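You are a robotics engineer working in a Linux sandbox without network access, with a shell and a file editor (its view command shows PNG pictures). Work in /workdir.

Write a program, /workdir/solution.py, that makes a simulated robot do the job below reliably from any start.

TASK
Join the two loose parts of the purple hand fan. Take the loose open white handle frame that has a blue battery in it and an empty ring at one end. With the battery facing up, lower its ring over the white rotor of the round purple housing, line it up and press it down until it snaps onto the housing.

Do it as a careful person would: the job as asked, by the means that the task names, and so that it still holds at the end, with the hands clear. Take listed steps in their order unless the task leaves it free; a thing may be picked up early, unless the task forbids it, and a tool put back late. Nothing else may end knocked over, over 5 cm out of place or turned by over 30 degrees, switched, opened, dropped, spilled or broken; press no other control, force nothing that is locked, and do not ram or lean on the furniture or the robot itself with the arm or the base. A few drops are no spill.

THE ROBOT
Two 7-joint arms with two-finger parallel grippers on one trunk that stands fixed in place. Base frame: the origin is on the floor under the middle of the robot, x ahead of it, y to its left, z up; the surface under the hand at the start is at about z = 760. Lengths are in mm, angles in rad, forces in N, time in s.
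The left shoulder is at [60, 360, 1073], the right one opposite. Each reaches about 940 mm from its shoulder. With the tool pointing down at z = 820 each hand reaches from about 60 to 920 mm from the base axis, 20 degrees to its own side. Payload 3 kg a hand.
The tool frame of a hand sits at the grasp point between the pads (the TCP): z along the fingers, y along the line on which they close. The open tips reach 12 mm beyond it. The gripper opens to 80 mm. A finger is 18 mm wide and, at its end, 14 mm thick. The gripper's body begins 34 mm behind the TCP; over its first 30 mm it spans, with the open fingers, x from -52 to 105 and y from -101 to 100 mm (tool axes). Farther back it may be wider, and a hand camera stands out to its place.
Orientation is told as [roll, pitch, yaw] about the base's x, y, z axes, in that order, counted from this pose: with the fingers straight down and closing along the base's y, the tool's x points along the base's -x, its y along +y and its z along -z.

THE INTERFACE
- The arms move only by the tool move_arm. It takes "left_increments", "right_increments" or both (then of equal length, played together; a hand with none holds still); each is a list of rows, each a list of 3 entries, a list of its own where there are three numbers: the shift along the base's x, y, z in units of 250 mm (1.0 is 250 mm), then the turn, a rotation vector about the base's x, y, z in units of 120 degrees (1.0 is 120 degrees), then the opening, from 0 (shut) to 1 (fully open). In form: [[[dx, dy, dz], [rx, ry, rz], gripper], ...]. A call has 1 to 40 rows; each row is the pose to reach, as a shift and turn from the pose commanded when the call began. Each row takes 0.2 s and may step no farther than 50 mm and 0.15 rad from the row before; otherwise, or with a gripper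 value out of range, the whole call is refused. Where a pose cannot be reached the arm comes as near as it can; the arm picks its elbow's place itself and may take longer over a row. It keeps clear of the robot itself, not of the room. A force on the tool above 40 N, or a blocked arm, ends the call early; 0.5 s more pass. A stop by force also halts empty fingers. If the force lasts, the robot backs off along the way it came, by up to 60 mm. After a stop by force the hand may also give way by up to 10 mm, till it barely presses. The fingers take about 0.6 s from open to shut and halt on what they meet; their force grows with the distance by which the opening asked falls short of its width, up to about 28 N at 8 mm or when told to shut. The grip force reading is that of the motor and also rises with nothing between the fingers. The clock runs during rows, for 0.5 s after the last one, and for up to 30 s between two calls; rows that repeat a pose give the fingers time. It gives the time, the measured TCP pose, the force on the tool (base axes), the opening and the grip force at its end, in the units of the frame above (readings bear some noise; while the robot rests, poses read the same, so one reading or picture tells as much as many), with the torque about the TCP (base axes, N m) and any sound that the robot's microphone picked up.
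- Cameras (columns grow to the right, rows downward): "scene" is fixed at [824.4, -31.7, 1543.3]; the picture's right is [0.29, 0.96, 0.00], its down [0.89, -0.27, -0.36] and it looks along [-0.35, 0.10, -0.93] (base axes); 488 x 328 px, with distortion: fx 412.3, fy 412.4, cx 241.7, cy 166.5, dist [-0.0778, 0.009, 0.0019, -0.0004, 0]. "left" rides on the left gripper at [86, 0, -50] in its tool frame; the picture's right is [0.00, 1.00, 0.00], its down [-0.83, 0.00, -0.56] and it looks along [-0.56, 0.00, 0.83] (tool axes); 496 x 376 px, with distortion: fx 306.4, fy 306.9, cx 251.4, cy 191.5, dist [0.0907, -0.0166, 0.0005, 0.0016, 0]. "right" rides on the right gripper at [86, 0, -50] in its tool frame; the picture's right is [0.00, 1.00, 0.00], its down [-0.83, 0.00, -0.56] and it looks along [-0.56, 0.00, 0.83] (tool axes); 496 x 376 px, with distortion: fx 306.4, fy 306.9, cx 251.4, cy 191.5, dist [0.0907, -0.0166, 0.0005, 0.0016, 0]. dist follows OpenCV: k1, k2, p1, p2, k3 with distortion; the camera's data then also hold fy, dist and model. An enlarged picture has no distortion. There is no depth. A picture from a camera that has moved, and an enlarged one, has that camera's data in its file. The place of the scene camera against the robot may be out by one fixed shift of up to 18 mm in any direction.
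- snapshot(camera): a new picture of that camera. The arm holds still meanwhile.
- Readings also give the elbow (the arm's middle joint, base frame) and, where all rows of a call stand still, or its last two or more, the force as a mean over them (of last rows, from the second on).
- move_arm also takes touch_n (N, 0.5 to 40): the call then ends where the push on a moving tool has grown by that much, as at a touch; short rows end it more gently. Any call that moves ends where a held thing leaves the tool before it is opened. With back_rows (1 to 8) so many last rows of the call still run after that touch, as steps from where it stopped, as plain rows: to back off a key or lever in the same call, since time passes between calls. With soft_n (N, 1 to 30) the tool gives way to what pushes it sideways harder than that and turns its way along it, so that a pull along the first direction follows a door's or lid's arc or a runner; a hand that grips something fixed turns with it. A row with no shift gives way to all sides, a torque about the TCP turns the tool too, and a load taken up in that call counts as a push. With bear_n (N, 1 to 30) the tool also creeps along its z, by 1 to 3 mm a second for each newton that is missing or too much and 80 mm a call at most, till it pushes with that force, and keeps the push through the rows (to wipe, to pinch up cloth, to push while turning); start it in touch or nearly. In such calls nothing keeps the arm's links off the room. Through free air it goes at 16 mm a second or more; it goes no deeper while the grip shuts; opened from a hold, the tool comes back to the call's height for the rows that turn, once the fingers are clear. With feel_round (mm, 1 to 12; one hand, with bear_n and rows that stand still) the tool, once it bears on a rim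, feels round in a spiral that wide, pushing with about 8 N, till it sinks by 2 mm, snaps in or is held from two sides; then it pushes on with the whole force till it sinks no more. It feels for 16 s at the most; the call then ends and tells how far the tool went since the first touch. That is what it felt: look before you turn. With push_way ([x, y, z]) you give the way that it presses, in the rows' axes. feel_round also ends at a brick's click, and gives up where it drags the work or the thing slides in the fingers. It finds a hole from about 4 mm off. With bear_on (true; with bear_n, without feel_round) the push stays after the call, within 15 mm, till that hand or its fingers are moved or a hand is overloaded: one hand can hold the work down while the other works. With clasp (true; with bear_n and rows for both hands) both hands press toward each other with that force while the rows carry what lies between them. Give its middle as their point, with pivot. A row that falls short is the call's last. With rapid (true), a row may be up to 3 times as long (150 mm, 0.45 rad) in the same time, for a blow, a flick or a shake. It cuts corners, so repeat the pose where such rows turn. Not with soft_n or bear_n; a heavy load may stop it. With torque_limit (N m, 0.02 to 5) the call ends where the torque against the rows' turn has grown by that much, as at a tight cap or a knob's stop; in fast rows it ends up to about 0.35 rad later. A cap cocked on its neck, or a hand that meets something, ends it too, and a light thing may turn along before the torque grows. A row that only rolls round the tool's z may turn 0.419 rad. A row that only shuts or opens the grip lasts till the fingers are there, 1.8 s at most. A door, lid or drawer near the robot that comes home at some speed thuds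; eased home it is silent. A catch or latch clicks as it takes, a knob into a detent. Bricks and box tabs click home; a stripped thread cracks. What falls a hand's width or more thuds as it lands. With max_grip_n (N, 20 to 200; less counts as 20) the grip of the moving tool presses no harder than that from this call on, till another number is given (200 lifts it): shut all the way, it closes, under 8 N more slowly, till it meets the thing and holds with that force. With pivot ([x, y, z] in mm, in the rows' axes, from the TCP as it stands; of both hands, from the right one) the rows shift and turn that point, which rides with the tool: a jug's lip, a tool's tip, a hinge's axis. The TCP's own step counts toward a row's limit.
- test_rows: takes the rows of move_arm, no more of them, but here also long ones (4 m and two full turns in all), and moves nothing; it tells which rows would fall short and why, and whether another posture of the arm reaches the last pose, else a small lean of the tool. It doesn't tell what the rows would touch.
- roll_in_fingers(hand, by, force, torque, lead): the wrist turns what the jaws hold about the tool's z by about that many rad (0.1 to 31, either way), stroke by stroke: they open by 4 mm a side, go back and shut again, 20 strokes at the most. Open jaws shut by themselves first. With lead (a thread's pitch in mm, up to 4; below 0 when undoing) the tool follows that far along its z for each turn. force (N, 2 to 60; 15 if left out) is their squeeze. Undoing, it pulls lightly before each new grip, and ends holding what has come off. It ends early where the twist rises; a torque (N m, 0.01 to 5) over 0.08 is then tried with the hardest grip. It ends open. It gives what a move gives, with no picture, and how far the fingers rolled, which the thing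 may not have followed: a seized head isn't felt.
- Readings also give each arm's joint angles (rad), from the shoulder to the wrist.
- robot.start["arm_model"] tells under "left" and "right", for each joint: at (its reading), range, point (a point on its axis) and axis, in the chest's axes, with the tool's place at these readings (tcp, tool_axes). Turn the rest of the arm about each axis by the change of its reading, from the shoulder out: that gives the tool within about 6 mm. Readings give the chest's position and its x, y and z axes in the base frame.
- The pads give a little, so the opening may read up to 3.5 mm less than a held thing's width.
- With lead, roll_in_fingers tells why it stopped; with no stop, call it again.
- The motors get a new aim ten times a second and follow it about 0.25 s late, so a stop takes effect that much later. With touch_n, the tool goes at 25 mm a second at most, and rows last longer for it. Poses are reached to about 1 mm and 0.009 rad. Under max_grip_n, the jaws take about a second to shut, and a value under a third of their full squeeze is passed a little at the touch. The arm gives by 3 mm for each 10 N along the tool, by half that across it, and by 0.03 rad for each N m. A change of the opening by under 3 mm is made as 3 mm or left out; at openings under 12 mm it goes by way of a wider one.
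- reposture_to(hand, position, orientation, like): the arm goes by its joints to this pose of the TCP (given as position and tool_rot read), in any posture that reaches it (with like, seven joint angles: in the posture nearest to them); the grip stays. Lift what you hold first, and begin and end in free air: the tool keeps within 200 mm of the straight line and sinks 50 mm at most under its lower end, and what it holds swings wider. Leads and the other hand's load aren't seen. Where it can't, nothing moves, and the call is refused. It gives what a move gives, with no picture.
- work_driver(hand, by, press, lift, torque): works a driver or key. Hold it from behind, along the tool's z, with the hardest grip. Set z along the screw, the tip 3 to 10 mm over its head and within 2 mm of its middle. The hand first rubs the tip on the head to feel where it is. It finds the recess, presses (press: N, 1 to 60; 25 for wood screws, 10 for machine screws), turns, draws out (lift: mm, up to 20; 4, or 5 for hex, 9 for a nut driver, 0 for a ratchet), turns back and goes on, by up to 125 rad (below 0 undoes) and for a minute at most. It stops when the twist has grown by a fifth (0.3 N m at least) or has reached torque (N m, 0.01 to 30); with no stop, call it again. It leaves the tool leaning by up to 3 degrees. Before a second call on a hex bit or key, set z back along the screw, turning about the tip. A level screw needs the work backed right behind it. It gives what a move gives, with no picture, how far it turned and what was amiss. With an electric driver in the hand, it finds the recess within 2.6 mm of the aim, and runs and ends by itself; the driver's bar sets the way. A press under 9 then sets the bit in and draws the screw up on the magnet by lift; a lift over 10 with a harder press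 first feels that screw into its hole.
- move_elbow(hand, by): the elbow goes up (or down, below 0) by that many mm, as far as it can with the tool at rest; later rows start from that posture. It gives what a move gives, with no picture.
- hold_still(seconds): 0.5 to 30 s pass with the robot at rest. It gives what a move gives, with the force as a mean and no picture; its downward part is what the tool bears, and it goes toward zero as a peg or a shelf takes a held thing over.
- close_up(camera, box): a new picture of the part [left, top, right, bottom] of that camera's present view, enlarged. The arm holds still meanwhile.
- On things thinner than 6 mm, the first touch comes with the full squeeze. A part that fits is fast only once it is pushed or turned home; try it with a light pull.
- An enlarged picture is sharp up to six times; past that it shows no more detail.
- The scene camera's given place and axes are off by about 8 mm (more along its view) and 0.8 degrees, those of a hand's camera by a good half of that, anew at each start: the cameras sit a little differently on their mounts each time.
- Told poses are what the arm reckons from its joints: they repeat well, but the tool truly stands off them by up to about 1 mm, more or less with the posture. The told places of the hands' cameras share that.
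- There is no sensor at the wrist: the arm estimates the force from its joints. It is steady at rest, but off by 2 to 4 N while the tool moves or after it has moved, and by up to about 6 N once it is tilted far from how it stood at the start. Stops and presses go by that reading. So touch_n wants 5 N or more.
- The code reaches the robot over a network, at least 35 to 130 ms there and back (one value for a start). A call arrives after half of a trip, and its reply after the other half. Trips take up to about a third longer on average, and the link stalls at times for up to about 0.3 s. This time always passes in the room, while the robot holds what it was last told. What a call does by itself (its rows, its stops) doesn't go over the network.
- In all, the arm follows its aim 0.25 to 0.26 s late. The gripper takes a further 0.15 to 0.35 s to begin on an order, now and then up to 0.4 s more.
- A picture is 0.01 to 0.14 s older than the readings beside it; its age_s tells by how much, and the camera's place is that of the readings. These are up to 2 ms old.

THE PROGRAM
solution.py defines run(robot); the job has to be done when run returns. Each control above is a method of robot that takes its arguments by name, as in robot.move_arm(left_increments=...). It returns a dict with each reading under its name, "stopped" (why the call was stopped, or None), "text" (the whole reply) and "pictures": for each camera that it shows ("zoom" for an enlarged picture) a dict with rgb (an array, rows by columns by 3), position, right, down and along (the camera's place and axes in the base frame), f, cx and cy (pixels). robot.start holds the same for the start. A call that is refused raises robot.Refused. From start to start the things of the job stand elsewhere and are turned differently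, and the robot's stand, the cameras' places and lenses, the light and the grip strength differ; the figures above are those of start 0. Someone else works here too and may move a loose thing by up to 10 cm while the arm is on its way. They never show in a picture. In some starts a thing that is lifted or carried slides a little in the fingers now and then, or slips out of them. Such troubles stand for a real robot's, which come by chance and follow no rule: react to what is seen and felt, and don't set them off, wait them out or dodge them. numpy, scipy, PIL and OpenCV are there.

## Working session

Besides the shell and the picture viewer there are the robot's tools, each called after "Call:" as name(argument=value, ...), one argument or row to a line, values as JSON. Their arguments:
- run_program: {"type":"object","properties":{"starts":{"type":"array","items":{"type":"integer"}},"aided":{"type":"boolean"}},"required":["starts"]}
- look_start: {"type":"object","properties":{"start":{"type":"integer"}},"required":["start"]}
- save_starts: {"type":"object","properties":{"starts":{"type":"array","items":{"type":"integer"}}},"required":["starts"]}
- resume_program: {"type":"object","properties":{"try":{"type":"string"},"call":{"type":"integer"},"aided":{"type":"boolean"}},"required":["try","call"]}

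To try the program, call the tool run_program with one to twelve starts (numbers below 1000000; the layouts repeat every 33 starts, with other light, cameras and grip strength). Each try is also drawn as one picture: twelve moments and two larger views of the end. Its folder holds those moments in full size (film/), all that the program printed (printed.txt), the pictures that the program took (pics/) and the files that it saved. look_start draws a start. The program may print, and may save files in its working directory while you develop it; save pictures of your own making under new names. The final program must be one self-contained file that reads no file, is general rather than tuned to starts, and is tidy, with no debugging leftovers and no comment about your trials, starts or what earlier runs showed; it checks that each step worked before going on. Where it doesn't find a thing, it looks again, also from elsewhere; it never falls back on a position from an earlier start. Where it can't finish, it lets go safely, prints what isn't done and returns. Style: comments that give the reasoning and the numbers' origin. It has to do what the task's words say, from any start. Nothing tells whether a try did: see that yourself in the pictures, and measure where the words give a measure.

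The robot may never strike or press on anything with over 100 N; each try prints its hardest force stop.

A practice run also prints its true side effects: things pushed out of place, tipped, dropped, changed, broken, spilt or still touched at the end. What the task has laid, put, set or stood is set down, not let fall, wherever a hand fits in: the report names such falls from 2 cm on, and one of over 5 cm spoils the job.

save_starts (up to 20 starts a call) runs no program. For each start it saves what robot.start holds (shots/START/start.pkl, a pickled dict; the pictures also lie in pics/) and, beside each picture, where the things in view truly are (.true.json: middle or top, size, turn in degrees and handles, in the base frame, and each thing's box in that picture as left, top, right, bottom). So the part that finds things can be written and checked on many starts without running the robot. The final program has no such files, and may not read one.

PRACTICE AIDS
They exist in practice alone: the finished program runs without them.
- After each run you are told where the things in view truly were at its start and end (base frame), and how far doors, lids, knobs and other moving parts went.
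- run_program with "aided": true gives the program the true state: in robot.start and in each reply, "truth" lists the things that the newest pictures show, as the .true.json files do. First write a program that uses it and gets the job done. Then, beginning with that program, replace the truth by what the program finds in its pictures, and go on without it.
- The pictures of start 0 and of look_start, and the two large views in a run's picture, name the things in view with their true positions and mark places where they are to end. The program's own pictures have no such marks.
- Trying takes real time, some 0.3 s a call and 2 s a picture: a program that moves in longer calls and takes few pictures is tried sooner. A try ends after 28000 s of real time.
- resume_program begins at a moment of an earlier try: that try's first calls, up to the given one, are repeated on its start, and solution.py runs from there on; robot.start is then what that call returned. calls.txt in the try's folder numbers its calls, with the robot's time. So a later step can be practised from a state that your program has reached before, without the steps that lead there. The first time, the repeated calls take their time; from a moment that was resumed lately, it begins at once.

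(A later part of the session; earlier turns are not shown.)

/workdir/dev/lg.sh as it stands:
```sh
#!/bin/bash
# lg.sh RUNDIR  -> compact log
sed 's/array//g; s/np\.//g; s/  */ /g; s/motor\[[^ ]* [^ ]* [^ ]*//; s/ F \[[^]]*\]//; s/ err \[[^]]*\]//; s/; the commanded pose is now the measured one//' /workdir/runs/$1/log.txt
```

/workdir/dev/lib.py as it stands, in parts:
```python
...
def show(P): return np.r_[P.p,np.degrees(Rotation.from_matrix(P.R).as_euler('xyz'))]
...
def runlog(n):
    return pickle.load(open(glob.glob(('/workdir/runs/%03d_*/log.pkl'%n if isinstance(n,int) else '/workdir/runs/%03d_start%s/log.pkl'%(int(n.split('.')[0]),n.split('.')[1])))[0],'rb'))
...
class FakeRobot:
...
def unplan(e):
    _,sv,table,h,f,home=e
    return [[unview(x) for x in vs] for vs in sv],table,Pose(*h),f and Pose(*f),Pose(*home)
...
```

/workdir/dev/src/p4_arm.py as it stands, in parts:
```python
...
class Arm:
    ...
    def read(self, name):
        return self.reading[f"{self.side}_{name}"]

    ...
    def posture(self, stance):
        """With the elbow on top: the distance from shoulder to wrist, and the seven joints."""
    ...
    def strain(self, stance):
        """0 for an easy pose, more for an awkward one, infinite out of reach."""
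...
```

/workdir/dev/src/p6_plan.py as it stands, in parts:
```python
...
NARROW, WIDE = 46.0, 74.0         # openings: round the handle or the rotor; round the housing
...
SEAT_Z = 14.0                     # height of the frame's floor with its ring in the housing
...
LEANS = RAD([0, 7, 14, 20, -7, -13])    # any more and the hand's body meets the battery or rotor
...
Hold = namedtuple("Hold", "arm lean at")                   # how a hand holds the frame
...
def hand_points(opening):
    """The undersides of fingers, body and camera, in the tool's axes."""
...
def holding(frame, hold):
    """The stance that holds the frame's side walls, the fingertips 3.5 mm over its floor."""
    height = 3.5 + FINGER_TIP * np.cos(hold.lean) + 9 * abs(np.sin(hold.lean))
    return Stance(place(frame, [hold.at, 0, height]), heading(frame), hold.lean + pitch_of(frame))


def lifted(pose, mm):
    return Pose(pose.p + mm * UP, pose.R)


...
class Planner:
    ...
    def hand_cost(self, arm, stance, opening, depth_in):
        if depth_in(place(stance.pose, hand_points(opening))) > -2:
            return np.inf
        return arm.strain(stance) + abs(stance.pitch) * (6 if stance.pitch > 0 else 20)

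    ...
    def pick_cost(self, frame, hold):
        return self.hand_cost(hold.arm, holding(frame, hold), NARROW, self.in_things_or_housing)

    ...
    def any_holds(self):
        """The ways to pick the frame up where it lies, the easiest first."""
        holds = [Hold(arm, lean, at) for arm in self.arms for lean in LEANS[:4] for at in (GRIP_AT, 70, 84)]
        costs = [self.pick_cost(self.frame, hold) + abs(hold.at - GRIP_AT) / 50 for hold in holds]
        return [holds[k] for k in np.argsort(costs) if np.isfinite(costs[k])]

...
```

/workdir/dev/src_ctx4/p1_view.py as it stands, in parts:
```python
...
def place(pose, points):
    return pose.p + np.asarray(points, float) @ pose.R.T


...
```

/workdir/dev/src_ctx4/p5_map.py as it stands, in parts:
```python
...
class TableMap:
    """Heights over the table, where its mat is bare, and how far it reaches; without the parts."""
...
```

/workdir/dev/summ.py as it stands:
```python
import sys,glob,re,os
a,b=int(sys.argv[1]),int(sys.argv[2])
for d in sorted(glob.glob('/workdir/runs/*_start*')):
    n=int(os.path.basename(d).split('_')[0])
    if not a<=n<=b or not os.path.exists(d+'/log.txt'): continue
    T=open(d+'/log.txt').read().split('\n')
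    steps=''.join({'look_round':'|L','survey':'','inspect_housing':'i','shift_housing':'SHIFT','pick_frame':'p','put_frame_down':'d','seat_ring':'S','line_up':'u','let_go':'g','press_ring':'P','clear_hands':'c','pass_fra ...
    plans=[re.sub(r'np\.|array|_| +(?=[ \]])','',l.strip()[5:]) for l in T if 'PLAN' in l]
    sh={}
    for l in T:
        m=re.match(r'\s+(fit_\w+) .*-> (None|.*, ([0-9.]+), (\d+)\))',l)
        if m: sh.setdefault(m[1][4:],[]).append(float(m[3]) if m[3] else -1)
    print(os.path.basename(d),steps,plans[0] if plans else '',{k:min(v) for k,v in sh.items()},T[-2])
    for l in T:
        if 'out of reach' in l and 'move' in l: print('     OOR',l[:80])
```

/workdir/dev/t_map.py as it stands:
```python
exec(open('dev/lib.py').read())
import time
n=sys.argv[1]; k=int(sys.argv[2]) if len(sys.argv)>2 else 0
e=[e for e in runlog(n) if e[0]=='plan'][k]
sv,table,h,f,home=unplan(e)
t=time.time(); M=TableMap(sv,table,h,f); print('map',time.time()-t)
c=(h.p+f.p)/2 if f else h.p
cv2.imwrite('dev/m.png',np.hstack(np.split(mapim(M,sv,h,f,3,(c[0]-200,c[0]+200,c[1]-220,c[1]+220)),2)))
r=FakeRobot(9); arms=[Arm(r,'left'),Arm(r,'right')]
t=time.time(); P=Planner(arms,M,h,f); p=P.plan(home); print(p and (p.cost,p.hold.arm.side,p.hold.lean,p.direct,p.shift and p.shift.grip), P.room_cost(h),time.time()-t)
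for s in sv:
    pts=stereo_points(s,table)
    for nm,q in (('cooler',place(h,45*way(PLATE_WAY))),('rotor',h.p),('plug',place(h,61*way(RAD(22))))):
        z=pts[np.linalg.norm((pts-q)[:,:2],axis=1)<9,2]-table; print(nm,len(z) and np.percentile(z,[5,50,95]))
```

Call:
run_program(
  starts=[13,14,10,19,20,21],
  aided=true,
)

```text
start 13: the program ran to its end; ended at 301 s after 132 calls; force stops 0; side effects: none; picture: runs/026_start13/film.png
truly, at the start (base frame, mm): motor housing middle [846.0, -306.0, 773.0], turned 34.0 degrees; rear shell middle [299.0, -615.0, 793.0], turned -131.0 degrees; rear shell middle [226.0, -674.0, 793.0], turned -138.0 degrees; fan rotor middle [336.0, -648.0, 796.0], turned to -0.0 degrees (shut 0.0, open 360.0); fan rotor middle [259.0, -711.0, 796.0], turned to -0.0 degrees (shut 0.0, open 360.0); battery cell middle [768.0, 38.0, 772.0], turned -135.0 degrees; fan button middle [298.0, -637.0, 780.0], slid to -0.0 (shut 0.0, open 1.0); hand fan middle [338.0, -649.0, 776.0], turned -131.0 degrees; hand fan middle [261.0, -713.0, 776.0], turned -138.0 degrees; handle frame middle [299.0, -615.0, 781.0], turned -131.0 degrees; handle frame middle [793.0, 14.0, 771.0], turned -135.0 degrees; handle frame middle [226.0, -674.0, 781.0], turned -138.0 degrees; open hand fan middle [190.0, -784.0, 776.0], turned -133.0 degrees; air speed tester middle [492.0, -786.0, 778.0], turned -135.0 degrees; driver lever middle [448.0, -514.0, 802.0], turned to -0.0 degrees (shut 0.0, open 7.0); direction slide middle [393.0, -487.0, 799.0], slid to 0.0 (shut 0.0, open 6.0)
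truly, at the end (base frame, mm): motor housing middle [841.0, -316.0, 776.0], turned 37.0 degrees; driver bit middle [539.0, -559.0, 778.0], turned to 0.0 degrees (shut 0.0, open 360.0); small screw middle [556.0, -489.0, 761.0], turned -149.0 degrees; small screw middle [556.0, -482.0, 761.0], turned 141.0 degrees; small screw middle [562.0, -472.0, 761.0], turned -124.0 degrees; small screw middle [554.0, -468.0, 761.0], turned 91.0 degrees; small screw middle [545.0, -469.0, 761.0], turned 81.0 degrees; small screw middle [538.0, -464.0, 761.0], turned -6.0 degrees; small screw middle [552.0, -456.0, 761.0], turned -94.0 degrees; small screw middle [544.0, -457.0, 761.0], turned -67.0 degrees; electric screwdriver middle [440.0, -510.0, 778.0], turned -116.0 degrees; screw tray middle [670.0, -408.0, 773.0], turned -129.0 degrees; air speed tester middle [492.0, -786.0, 778.0], turned -135.0 degrees; vane wheel middle [560.0, -800.0, 783.0], turned to 0.0 degrees (shut 0.0, open 360.0); rear shell middle [299.0, -615.0, 793.0], turned -131.0 degrees; screw tray middle [745.0, -360.0, 773.0], turned -131.0 degrees
truly, parts that move: fan rotor turns from 0 (shut) to 360 (open) degrees: -0 at the start, -0 to -0 on the way, -0 at the end; fan rotor turns from 0 (shut) to 360 (open) degrees: -0 at the start, -0 to -0 on the way, -0 at the end; fan button slides from 0 (shut) to 1 (open) mm: -0 at the start, -0 to -0 on the way, -0 at the end; driver lever turns from 0 (shut) to 7 (open) degrees: -0 at the start, -0 to -0 on the way, -0 at the end; direction slide slides from 0 (shut) to 6 (open) mm: 0 at the start, 0 to 0 on the way, 0 at the end; charger switch turns from 0 (shut) to 20 (open) degrees: -0 at the start, -0 to -0 on the way, -0 at the end; fan rotor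 turns from 0 (shut) to 360 (open) degrees: 0 at the start, 0 to 0 on the way, 0 at the end; fan rotor turns from 0 (shut) to 360 (open) degrees: -0 at the start, -0 to -0 on the way, -0 at the end
Trouble: the left arm was stopped: stopped in row 5 (left hand): the held thing left the tool; the commanded pose is now the measured one.
Trouble: the left arm was stopped: stopped in row 4 (left hand): the held thing left the tool; the commanded pose is now the measured one.
The frame is snapped onto the housing.

start 14: the program ran to its end; ended at 156 s after 73 calls; force stops 0; side effects: none; picture: runs/026_start14/film.png
truly, at the start (base frame, mm): motor housing middle [853.0, -266.0, 773.0], turned -25.0 degrees; small screw middle [515.0, -414.0, 761.0], turned 16.0 degrees; square hanging loop middle [629.0, -226.0, 761.0], turned 159.0 degrees; small screw middle [521.0, -438.0, 761.0], turned 36.0 degrees; small screw middle [505.0, -445.0, 761.0], turned -159.0 degrees; small screw middle [529.0, -442.0, 761.0], turned -109.0 degrees; small screw middle [525.0, -444.0, 761.0], turned -123.0 degrees; small screw middle [518.0, -451.0, 761.0], turned -118.0 degrees; small screw middle [523.0, -453.0, 761.0], turned 50.0 degrees; small screw middle [530.0, -451.0, 761.0], turned 71.0 degrees; small screw middle [504.0, -459.0, 761.0], turned 36.0 degrees; small screw middle [536.0, -452.0, 761.0], turned 28.0 degrees; small screw middle [527.0, -458.0, 761.0], turned -23.0 degrees; small screw middle [518.0, -462.0, 761.0], turned 115.0 degrees; small screw middle [537.0, -458.0, 761.0], turned 142.0 degrees; small screw middle [527.0, -463.0, 761.0], turned 150.0 degrees
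truly, at the end (base frame, mm): motor housing middle [830.0, -247.0, 776.0], turned 26.0 degrees; driver bit middle [539.0, -559.0, 778.0], turned to 0.0 degrees (shut 0.0, open 360.0); driver lever middle [448.0, -514.0, 802.0], turned to -0.0 degrees (shut 0.0, open 7.0); small screw middle [556.0, -489.0, 761.0], turned -149.0 degrees; small screw middle [556.0, -482.0, 761.0], turned 141.0 degrees; small screw middle [562.0, -472.0, 761.0], turned -124.0 degrees; small screw middle [554.0, -468.0, 761.0], turned 91.0 degrees; small screw middle [545.0, -469.0, 761.0], turned 81.0 degrees; small screw middle [552.0, -456.0, 761.0], turned -94.0 degrees; small screw middle [544.0, -457.0, 761.0], turned -67.0 degrees; electric screwdriver middle [440.0, -510.0, 778.0], turned -116.0 degrees; direction slide middle [393.0, -487.0, 799.0], slid to 0.0 (shut 0.0, open 6.0); screw tray middle [670.0, -408.0, 773.0], turned -129.0 degrees; air speed tester middle [492.0, -786.0, 778.0], turned -135.0 degrees; vane wheel middle [560.0, -800.0, 783.0], turned to 0.0 degrees (shut 0.0, open 360.0); screw tray middle [745.0, -360.0, 773.0], turned -131.0 degrees
truly, parts that move: fan rotor turns from 0 (shut) to 360 (open) degrees: 0 at the start, 0 to 0 on the way, -0 at the end; fan rotor turns from 0 (shut) to 360 (open) degrees: -0 at the start, -0 to -0 on the way, -0 at the end; long carton flap turns from 0 (shut) to 180 (open) degrees: 215.6 at the start, 215.6 to 215.6 on the way, 215.6 at the end; fan rotor turns from 0 (shut) to 360 (open) degrees: -0 at the start, -0 to 0.1 on the way, 0.1 at the end; fan button slides from 0 (shut) to 1 (open) mm: -0 at the start, -0 to -0 on the way, -0 at the end; fan rotor turns from 0 (shut) to 360 (open) degrees: -0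 at the start, -0 to -0 on the way, -0 at the end; fan rotor turns from 0 (shut) to 360 (open) degrees: 0.1 at the start, 0.1 to 0.1 on the way, 0.1 at the end; driver bit turns from 0 (shut) to 360 (open) degrees: 0 at the start, 0 to 0 on the way, 0 at the end
The frame is snapped onto the housing.

start 10: the program ran to its end; ended at 143 s after 71 calls; force stops 0; side effects: none; picture: runs/026_start10/film.png
truly, at the start (base frame, mm): motor housing middle [650.0, -162.0, 773.0], turned -43.0 degrees; motor lead middle [627.0, -197.0, 775.0]; small screw middle [514.0, -414.0, 761.0], turned 16.0 degrees; motor plug middle [628.0, -220.0, 763.0], turned -57.0 degrees; square hanging loop middle [629.0, -226.0, 761.0], turned 159.0 degrees; fan rotor middle [650.0, -162.0, 793.0], turned to 0.0 degrees (shut 0.0, open 360.0); small screw middle [521.0, -438.0, 761.0], turned 36.0 degrees; battery cell middle [768.0, 38.0, 772.0], turned -135.0 degrees; small screw middle [505.0, -445.0, 761.0], turned -159.0 degrees; small screw middle [529.0, -442.0, 761.0], turned -109.0 degrees; small screw middle [525.0, -444.0, 761.0], turned -123.0 degrees; cooling plate middle [605.0, -152.0, 762.0], turned -109.0 degrees; small screw middle [518.0, -451.0, 761.0], turned -118.0 degrees; small screw middle [530.0, -451.0, 761.0], turned 71.0 degrees; small screw middle [523.0, -453.0, 761.0], turned 50.0 degrees; small screw middle [536.0, -452.0, 761.0], turned 28.0 degrees
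truly, at the end (base frame, mm): motor housing middle [652.0, -162.0, 776.0], turned -44.0 degrees; driver bit middle [539.0, -559.0, 778.0], turned to 0.0 degrees (shut 0.0, open 360.0); small screw middle [556.0, -489.0, 761.0], turned -149.0 degrees; small screw middle [556.0, -482.0, 761.0], turned 141.0 degrees; small screw middle [561.0, -472.0, 761.0], turned -124.0 degrees; small screw middle [554.0, -468.0, 761.0], turned 91.0 degrees; small screw middle [545.0, -469.0, 761.0], turned 81.0 degrees; small screw middle [532.0, -471.0, 761.0], turned -166.0 degrees; small screw middle [538.0, -464.0, 761.0], turned -6.0 degrees; small screw middle [552.0, -456.0, 761.0], turned -94.0 degrees; small screw middle [544.0, -457.0, 761.0], turned -67.0 degrees; small screw middle [537.0, -458.0, 761.0], turned 142.0 degrees; small screw middle [536.0, -452.0, 761.0], turned 28.0 degrees; electric screwdriver middle [440.0, -510.0, 778.0], turned -116.0 degrees; screw tray middle [670.0, -408.0, 773.0], turned -129.0 degrees; air speed tester middle [492.0, -786.0, 778.0], turned -135.0 degrees
truly, parts that move: fan rotor turns from 0 (shut) to 360 (open) degrees: 0 at the start, -0.5 to 0 on the way, -0.5 at the end; fan rotor turns from 0 (shut) to 360 (open) degrees: 0 at the start, 0 to 0 on the way, 0 at the end; fan button slides from 0 (shut) to 1 (open) mm: -0 at the start, -0 to -0 on the way, -0 at the end; fan rotor turns from 0 (shut) to 360 (open) degrees: -0 at the start, -0 to -0 on the way, -0 at the end; long carton flap turns from 0 (shut) to 180 (open) degrees: 215.6 at the start, 215.6 to 215.6 on the way, 215.6 at the end; outer carton flap turns from 0 (shut) to 180 (open) degrees: 213.6 at the start, 213.6 to 213.6 on the way, 213.6 at the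 end; driver bit turns from 0 (shut) to 360 (open) degrees: 0 at the start, 0 to 0 on the way, 0 at the end
Trouble: the left arm was stopped: stopped in row 9 (left hand): the held thing left the tool; the commanded pose is now the measured one.
The frame is snapped onto the housing.

start 19: the program ran to its end; ended at 87 s after 34 calls; force stops 0; side effects: none; picture: runs/026_start19/film.png
truly, at the start (base frame, mm): motor housing middle [747.0, -46.0, 773.0], turned 169.0 degrees; square hanging loop middle [664.0, -191.0, 761.0], turned 159.0 degrees; fan rotor middle [747.0, -46.0, 793.0], turned to 0.0 degrees (shut 0.0, open 360.0); screw tray middle [780.0, -325.0, 773.0], turned -131.0 degrees; screw tray middle [705.0, -373.0, 773.0], turned -129.0 degrees; motor lead middle [747.0, -5.0, 775.0]; cooling plate middle [790.0, -30.0, 762.0], turned 103.0 degrees; motor plug middle [734.0, 14.0, 763.0], turned 157.0 degrees; round hanging loop middle [871.0, -77.0, 769.0], turned -115.0 degrees; handle frame middle [950.0, -114.0, 781.0], turned -115.0 degrees; fan button middle [826.0, 27.0, 768.0], slid to -0.0 (shut 0.0, open 1.0); rear shell middle [950.0, -114.0, 793.0], turned -115.0 degrees; handle frame middle [828.0, 49.0, 771.0], turned -135.0 degrees; battery cell middle [803.0, 74.0, 772.0], turned -135.0 degrees; fan rotor middle [995.0, -135.0, 796.0], turned to -0.0 degrees (shut 0.0, open 360.0); hand fan middle [997.0, -136.0, 776.0], turned -115.0 degrees
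truly, at the end (base frame, mm): motor housing middle [734.0, -41.0, 773.0], turned 150.0 degrees; driver bit middle [574.0, -524.0, 778.0], turned to 0.0 degrees (shut 0.0, open 360.0); driver lever middle [484.0, -479.0, 802.0], turned to -0.0 degrees (shut 0.0, open 7.0); electric screwdriver middle [475.0, -475.0, 778.0], turned -116.0 degrees; small screw middle [591.0, -453.0, 761.0], turned -149.0 degrees; small screw middle [591.0, -447.0, 761.0], turned 141.0 degrees; small screw middle [567.0, -436.0, 761.0], turned -166.0 degrees; small screw middle [597.0, -437.0, 761.0], turned -124.0 degrees; small screw middle [559.0, -437.0, 761.0], turned 126.0 degrees; small screw middle [550.0, -436.0, 761.0], turned -162.0 degrees; small screw middle [581.0, -433.0, 761.0], turned 81.0 degrees; small screw middle [590.0, -432.0, 761.0], turned 91.0 degrees; small screw middle [561.0, -430.0, 761.0], turned -26.0 degrees; small screw middle [574.0, -428.0, 761.0], turned -6.0 degrees; small screw middle [563.0, -427.0, 761.0], turned 150.0 degrees; small screw middle [553.0, -427.0, 761.0], turned 115.0 degrees
truly, parts that move: fan rotor turns from 0 (shut) to 360 (open) degrees: 0 at the start, 0 to 0 on the way, 0 at the end; fan button slides from 0 (shut) to 1 (open) mm: -0 at the start, -0 to -0 on the way, -0 at the end; fan rotor turns from 0 (shut) to 360 (open) degrees: -0 at the start, -0 to -0 on the way, -0 at the end; long carton flap turns from 0 (shut) to 180 (open) degrees: 215.6 at the start, 215.6 to 215.6 on the way, 215.6 at the end; fan rotor turns from 0 (shut) to 360 (open) degrees: 0 at the start, 0 to 0 on the way, 0 at the end; fan rotor turns from 0 (shut) to 360 (open) degrees: 0 at the start, 0 to 0 on the way, -0 at the end; fan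 rotor turns from 0 (shut) to 360 (open) degrees: -0 at the start, -0 to -0 on the way, -0 at the end; driver bit turns from 0 (shut) to 360 (open) degrees: 0 at the start, 0 to 0 on the way, 0 at the end
Giving up: the frame cannot be brought into reach of the hand that has to set it.
Not done: the frame is not snapped onto the housing.

start 20: the program ran to its end; ended at 88 s after 46 calls; force stops 0; side effects: none; picture: runs/026_start20/film.png
truly, at the start (base frame, mm): motor housing middle [586.0, 186.0, 773.0], turned -95.0 degrees; direction slide middle [572.0, -67.0, 799.0], slid to 0.0 (shut 0.0, open 6.0); driver lever middle [631.0, -47.0, 802.0], turned to -0.0 degrees (shut 0.0, open 7.0); electric screwdriver middle [622.0, -50.0, 778.0], turned -71.0 degrees; motor plug middle [528.0, 167.0, 763.0], turned -107.0 degrees; motor lead middle [545.0, 182.0, 775.0]; fan rotor middle [586.0, 186.0, 793.0], turned to 0.0 degrees (shut 0.0, open 360.0); battery cell middle [466.0, 570.0, 772.0], turned -90.0 degrees; driver bit middle [727.0, -15.0, 778.0], turned to 0.0 degrees (shut 0.0, open 360.0); cooling plate middle [566.0, 227.0, 762.0], turned -161.0 degrees; rear shell middle [596.0, -224.0, 793.0], turned -86.0 degrees; handle frame middle [596.0, -224.0, 781.0], turned -86.0 degrees; handle frame middle [501.0, 570.0, 771.0], turned -90.0 degrees; fan rotor middle [646.0, -220.0, 796.0], turned to -0.0 degrees (shut 0.0, open 360.0); hand fan middle [648.0, -220.0, 776.0], turned -86.0 degrees; square hanging loop middle [555.0, 284.0, 761.0], turned -156.0 degrees
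truly, at the end (base frame, mm): motor housing middle [585.0, 185.0, 776.0], turned -96.0 degrees; packed fan box middle [575.0, -605.0, 799.0], turned -90.0 degrees; rear shell middle [599.0, -498.0, 779.0], turned -92.0 degrees; box lid middle [575.0, -761.0, 881.0], turned to 100.0 degrees (shut 0.0, open 170.0); round hanging loop middle [620.0, 511.0, 769.0], turned -70.0 degrees; rear shell middle [702.0, 541.0, 793.0], turned -70.0 degrees; fan rotor middle [636.0, -420.0, 796.0], turned to 0.0 degrees (shut 0.0, open 360.0); fan button middle [601.0, -439.0, 780.0], slid to -0.0 (shut 0.0, open 1.0); motor lead middle [602.0, -423.0, 787.0]; handle frame middle [702.0, 541.0, 781.0], turned -70.0 degrees; motor plug middle [593.0, -415.0, 784.0], turned -88.0 degrees; battery cell middle [551.0, -423.0, 777.0], turned -88.0 degrees; handle frame middle [586.0, -422.0, 781.0], turned -88.0 degrees; fan rotor middle [749.0, 558.0, 796.0], turned to -0.0 degrees (shut 0.0, open 360.0); rubber stamp middle [735.0, -585.0, 798.0], turned -90.0 degrees; empty fan box middle [575.0, -715.0, 799.0], turned -90.0 degrees
truly, parts that move: direction slide slides from 0 (shut) to 6 (open) mm: 0 at the start, 0 to 0 on the way, 0 at the end; driver lever turns from 0 (shut) to 7 (open) degrees: -0 at the start, -0 to -0 on the way, -0 at the end; fan rotor turns from 0 (shut) to 360 (open) degrees: 0 at the start, 0 to 0 on the way, 0 at the end; driver bit turns from 0 (shut) to 360 (open) degrees: 0 at the start, 0 to 0 on the way, 0 at the end; fan rotor turns from 0 (shut) to 360 (open) degrees: -0 at the start, -0 to -0 on the way, -0 at the end; fan rotor turns from 0 (shut) to 360 (open) degrees: -0 at the start, -0 to 0.1 on the way, 0.1 at the end; fan rotor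 turns from 0 (shut) to 360 (open) degrees: -0 at the start, -0 to -0 on the way, -0 at the end; fan button slides from 0 (shut) to 1 (open) mm: -0 at the start, -0 to -0 on the way, -0 at the end
The frame is snapped onto the housing.

start 21: the program ran to its end; ended at 127 s after 59 calls; force stops 0; side effects: none; picture: runs/026_start21/film.png
truly, at the start (base frame, mm): motor housing middle [817.0, -214.0, 773.0], turned -113.0 degrees; battery cell middle [768.0, 38.0, 772.0], turned -135.0 degrees; square hanging loop middle [629.0, -226.0, 761.0], turned 159.0 degrees; handle frame middle [793.0, 14.0, 771.0], turned -135.0 degrees; driver lever middle [448.0, -514.0, 802.0], turned to -0.0 degrees (shut 0.0, open 7.0); electric screwdriver middle [440.0, -510.0, 778.0], turned -116.0 degrees; screw tray middle [670.0, -408.0, 773.0], turned -129.0 degrees; motor plug middle [756.0, -215.0, 763.0], turned -125.0 degrees; screw tray middle [745.0, -360.0, 773.0], turned -131.0 degrees; motor lead middle [777.0, -205.0, 775.0]; driver bit middle [539.0, -559.0, 778.0], turned to 0.0 degrees (shut 0.0, open 360.0); fan rotor middle [817.0, -214.0, 793.0], turned to 0.0 degrees (shut 0.0, open 360.0); round hanging loop middle [835.0, -112.0, 769.0], turned -115.0 degrees; long carton flap middle [699.0, 371.0, 648.0], turned to 215.6 degrees (shut 0.0, open 180.0); cooling plate middle [811.0, -169.0, 762.0], turned -179.0 degrees
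truly, at the end (base frame, mm): motor housing middle [816.0, -213.0, 776.0], turned -113.0 degrees; driver bit middle [539.0, -559.0, 778.0], turned to 0.0 degrees (shut 0.0, open 360.0); driver lever middle [448.0, -514.0, 802.0], turned to -0.0 degrees (shut 0.0, open 7.0); small screw middle [556.0, -489.0, 761.0], turned -149.0 degrees; small screw middle [556.0, -482.0, 761.0], turned 141.0 degrees; small screw middle [562.0, -472.0, 761.0], turned -124.0 degrees; small screw middle [554.0, -468.0, 761.0], turned 91.0 degrees; small screw middle [545.0, -469.0, 761.0], turned 81.0 degrees; small screw middle [532.0, -471.0, 761.0], turned -166.0 degrees; small screw middle [538.0, -464.0, 761.0], turned -6.0 degrees; small screw middle [552.0, -456.0, 761.0], turned -94.0 degrees; small screw middle [544.0, -457.0, 761.0], turned -67.0 degrees; small screw middle [537.0, -458.0, 761.0], turned 142.0 degrees; electric screwdriver middle [440.0, -510.0, 778.0], turned -116.0 degrees; screw tray middle [670.0, -408.0, 773.0], turned -129.0 degrees; air speed tester middle [492.0, -786.0, 778.0], turned -135.0 degrees
truly, parts that move: driver lever turns from 0 (shut) to 7 (open) degrees: -0 at the start, -0 to -0 on the way, -0 at the end; driver bit turns from 0 (shut) to 360 (open) degrees: 0 at the start, 0 to 0 on the way, 0 at the end; fan rotor turns from 0 (shut) to 360 (open) degrees: 0 at the start, -0.2 to 0 on the way, -0.1 at the end; long carton flap turns from 0 (shut) to 180 (open) degrees: 215.6 at the start, 215.6 to 215.6 on the way, 215.6 at the end; fan rotor turns from 0 (shut) to 360 (open) degrees: 0 at the start, -0.2 to 0 on the way, -0.2 at the end; fan rotor turns from 0 (shut) to 360 (open) degrees: -0 at the start, -0 to -0 on the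 way, -0 at the end; fan button slides from 0 (shut) to 1 (open) mm: -0 at the start, -0 to -0 on the way, -0 at the end; vane wheel turns from 0 (shut) to 360 (open) degrees: 0 at the start, 0 to 0 on the way, 0 at the end
The frame is snapped onto the housing.
```

```bash
cd /workdir; python dev/summ.py 26 26; dev/lg.sh 026_start19 | grep -v "^ move" | cut -c1-160 | tail -16; python dev/t_map.py 26.19 1 | head -2
```

```text
026_start10 |Lipc|LipuSgPvvc (5.4, 'left', 7, True, None) room 0 {'housing': 0.86, 'frame': 0.82, 'held_frame': 0.76} end t 142.9 cpu 25
026_start13 |LiSHIFTiRELAYpdc|LiRELAYpdc|LiRELAYpdgpuSgPvvc (27.4, 'right', -13, False, ('right', ([-4.2 , -9.07, 0.]), 0, 10)) room 12 {'housing': 0.86, 'frame': 0.62, 'held_frame': 0.69} end t 300.7 cpu 50
026_start14 |LiSHIFTiRELAYpdgpuSgPvvc (41.7, 'right', 0, False, ('right', ([-22.06, 19.33, 0.]), 50, -10)) room 72 {'housing': 0.92, 'frame': 0.7, 'held_frame': 0.9} end t 156.4 cpu 18
026_start19 |LiSHIFTiRELAYc (34.4, 'left', 0, False, ('right', ([-13.89, 5.18, 0.]), -20, 0)) room 84 {'housing': 0.93} end t 86.9 cpu 22
026_start20 |LipuSgPvvc (4.9, 'left', -7, True, None) room 0 {'housing': 0.89, 'frame': 0.95, 'held_frame': 0.71} end t 88.2 cpu 14
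026_start21 |LiRELAYpdgpuSgPvvc (12.0, 'right', 0, False, None) room 0 {'housing': 0.9, 'frame': 0.8, 'held_frame': 0.89} end t 126.8 cpu 18
survey t 33.9 cpu 4
survey t 33.9 cpu 4
 PLAN (34.4, 'left', 0, False_, ('right', ([-13.89, 5.18, 0. ]), -20, 0)) room 84
shift_housing t 33.9 cpu 12
 fit_housing guess [747.63 -46.1 759.87 0. 0. 78.81] -> (([747.66, -45.88, 759.9 , -0.07, -0.04, 78.89]), 0.93, 196)
inspect_housing t 61.0 cpu 12
 fit_housing guess [734.1 -41. 759.87 0. 0. 58.81] -> (([733.96, -41.17, 759.63, -0. , 0.01, 59.13]), 0.98, 196)
 fit_housing guess [733.96 -41.17 759.63 -0. 0.01 59.13] -> (([734.09, -41.07, 759.93, -0. , -0. , 59.12]), 1.0, 184)
 learn [734. -41.12 759.84 0. 0. 59.13] L [0. 0. 0. 0. 0. 0.] R [-2.63 -3.1 -1.76 0.08 -0.07 -0. ] table 759.84
 PLAN (25.3, 'left', 0, False_, None) room 12
pass_frame_on t 70.0 cpu 14
 REST None
 REST None
 REST None
clear_hands t 70.0 cpu 22
end t 86.9 cpu 22
map 5.0736589431762695
None 72 0.6266534328460693
```

View /workdir/dev/m.png

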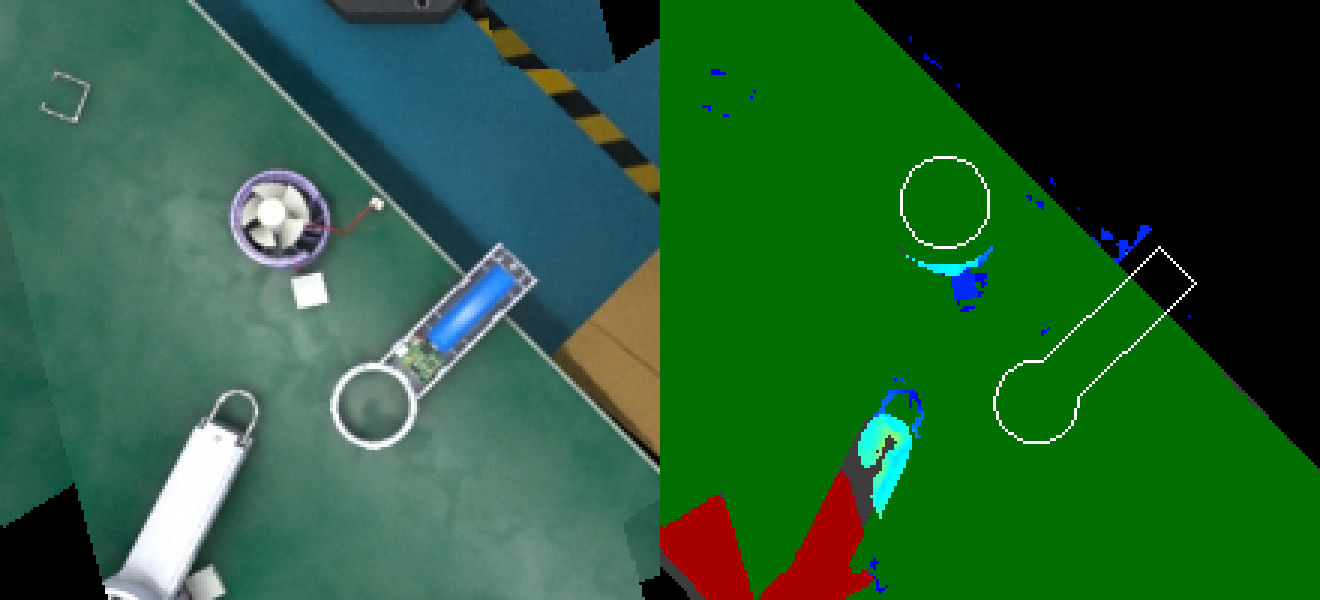

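```bash
cd /workdir; cat > dev/t_dbg.py <<'P'
exec(open('dev/lib.py').read())
E=[e for e in runlog(sys.argv[1]) if e[0]=='plan']
sv,table,h0,f,home=unplan(E[0]); h=unplan(E[-1])[2]
M=TableMap(sv,table,h0,f)
r=FakeRobot(9); arms=[Arm(r,'left'),Arm(r,'right')]
P=Planner(arms,M,h,f); print(show(f),show(h))
for a in arms:
  for lean in LEANS:
    hold=Hold(a,lean,56.); s=holding(f,hold); st=holding(lifted(h,SEAT_Z),hold)
    print(a.side,round(np.degrees(lean)),'pick',round(P.pick_cost(f,hold),1),'strain',round(a.strain(s),1),round(a.posture(s)[0]),np.array(a.posture(s)[1]),'depth',round(P.in_things_or_housing(place(s.pose,hand_points(NARROW))),1),'seat',round(P.hand_cost(a,st,NARROW,P.in_things),1))
print([(x.arm.side,round(np.degrees(x.lean)),x.at) for x in P.any_holds()])
P
python dev/t_dbg.py 26.19
```

```text
[867.27  19.97 759.87   0.     0.   134.  ] [734.   -41.12 759.84   0.     0.    59.13]
left 0 pick inf strain inf 742 [ 0.37  1.44  0.    0.47 -0.    1.24 -3.57] depth -38.9 seat 1.3
left 7 pick inf strain inf 722 [ 0.36  1.46  0.    0.47  0.06  1.11 -3.61] depth -33.4 seat 2.4
left 14 pick inf strain 2.4 703 [ 0.36  1.24  0.    0.9   0.15  0.79 -3.68] depth 2.2 seat 3.7
left 20 pick inf strain 1.8 690 [ 0.36  1.18  0.    1.05  0.26  0.61 -3.78] depth 0.4 seat 5.0
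left -7 pick inf strain inf 765 [ 0.38  1.42  0.    0.47 -0.05  1.36 -3.55] depth -35.7 seat 3.5
left -13 pick inf strain inf 785 [ 0.39  1.41  0.    0.47 -0.09  1.47 -3.53] depth -32.7 seat 5.6
right 0 pick inf strain inf 793 [ 0.5   1.43  0.    0.47  0.    1.24 -1.84] depth -38.9 seat 2.3
right 7 pick inf strain inf 787 [ 0.52  1.43  0.    0.47 -0.13  1.21 -1.77] depth -33.4 seat inf
right 14 pick inf strain inf 782 [ 0.55  1.44  0.    0.47 -0.26  1.19 -1.7 ] depth 2.2 seat inf
right 20 pick inf strain inf 779 [ 0.57  1.45  0.    0.47 -0.37  1.18 -1.64] depth 0.4 seat inf
right -7 pick inf strain inf 800 [ 0.48  1.43  0.    0.47  0.12  1.29 -1.9 ] depth -35.7 seat 2.4
right -13 pick inf strain inf 806 [ 0.46  1.42  0.    0.47  0.22  1.33 -1.95] depth -32.7 seat 4.5
[('left', 7, 84), ('left', 14, 70), ('left', 14, 84), ('left', 7, 70), ('left', 20, 70), ('left', 20, 84)]
```

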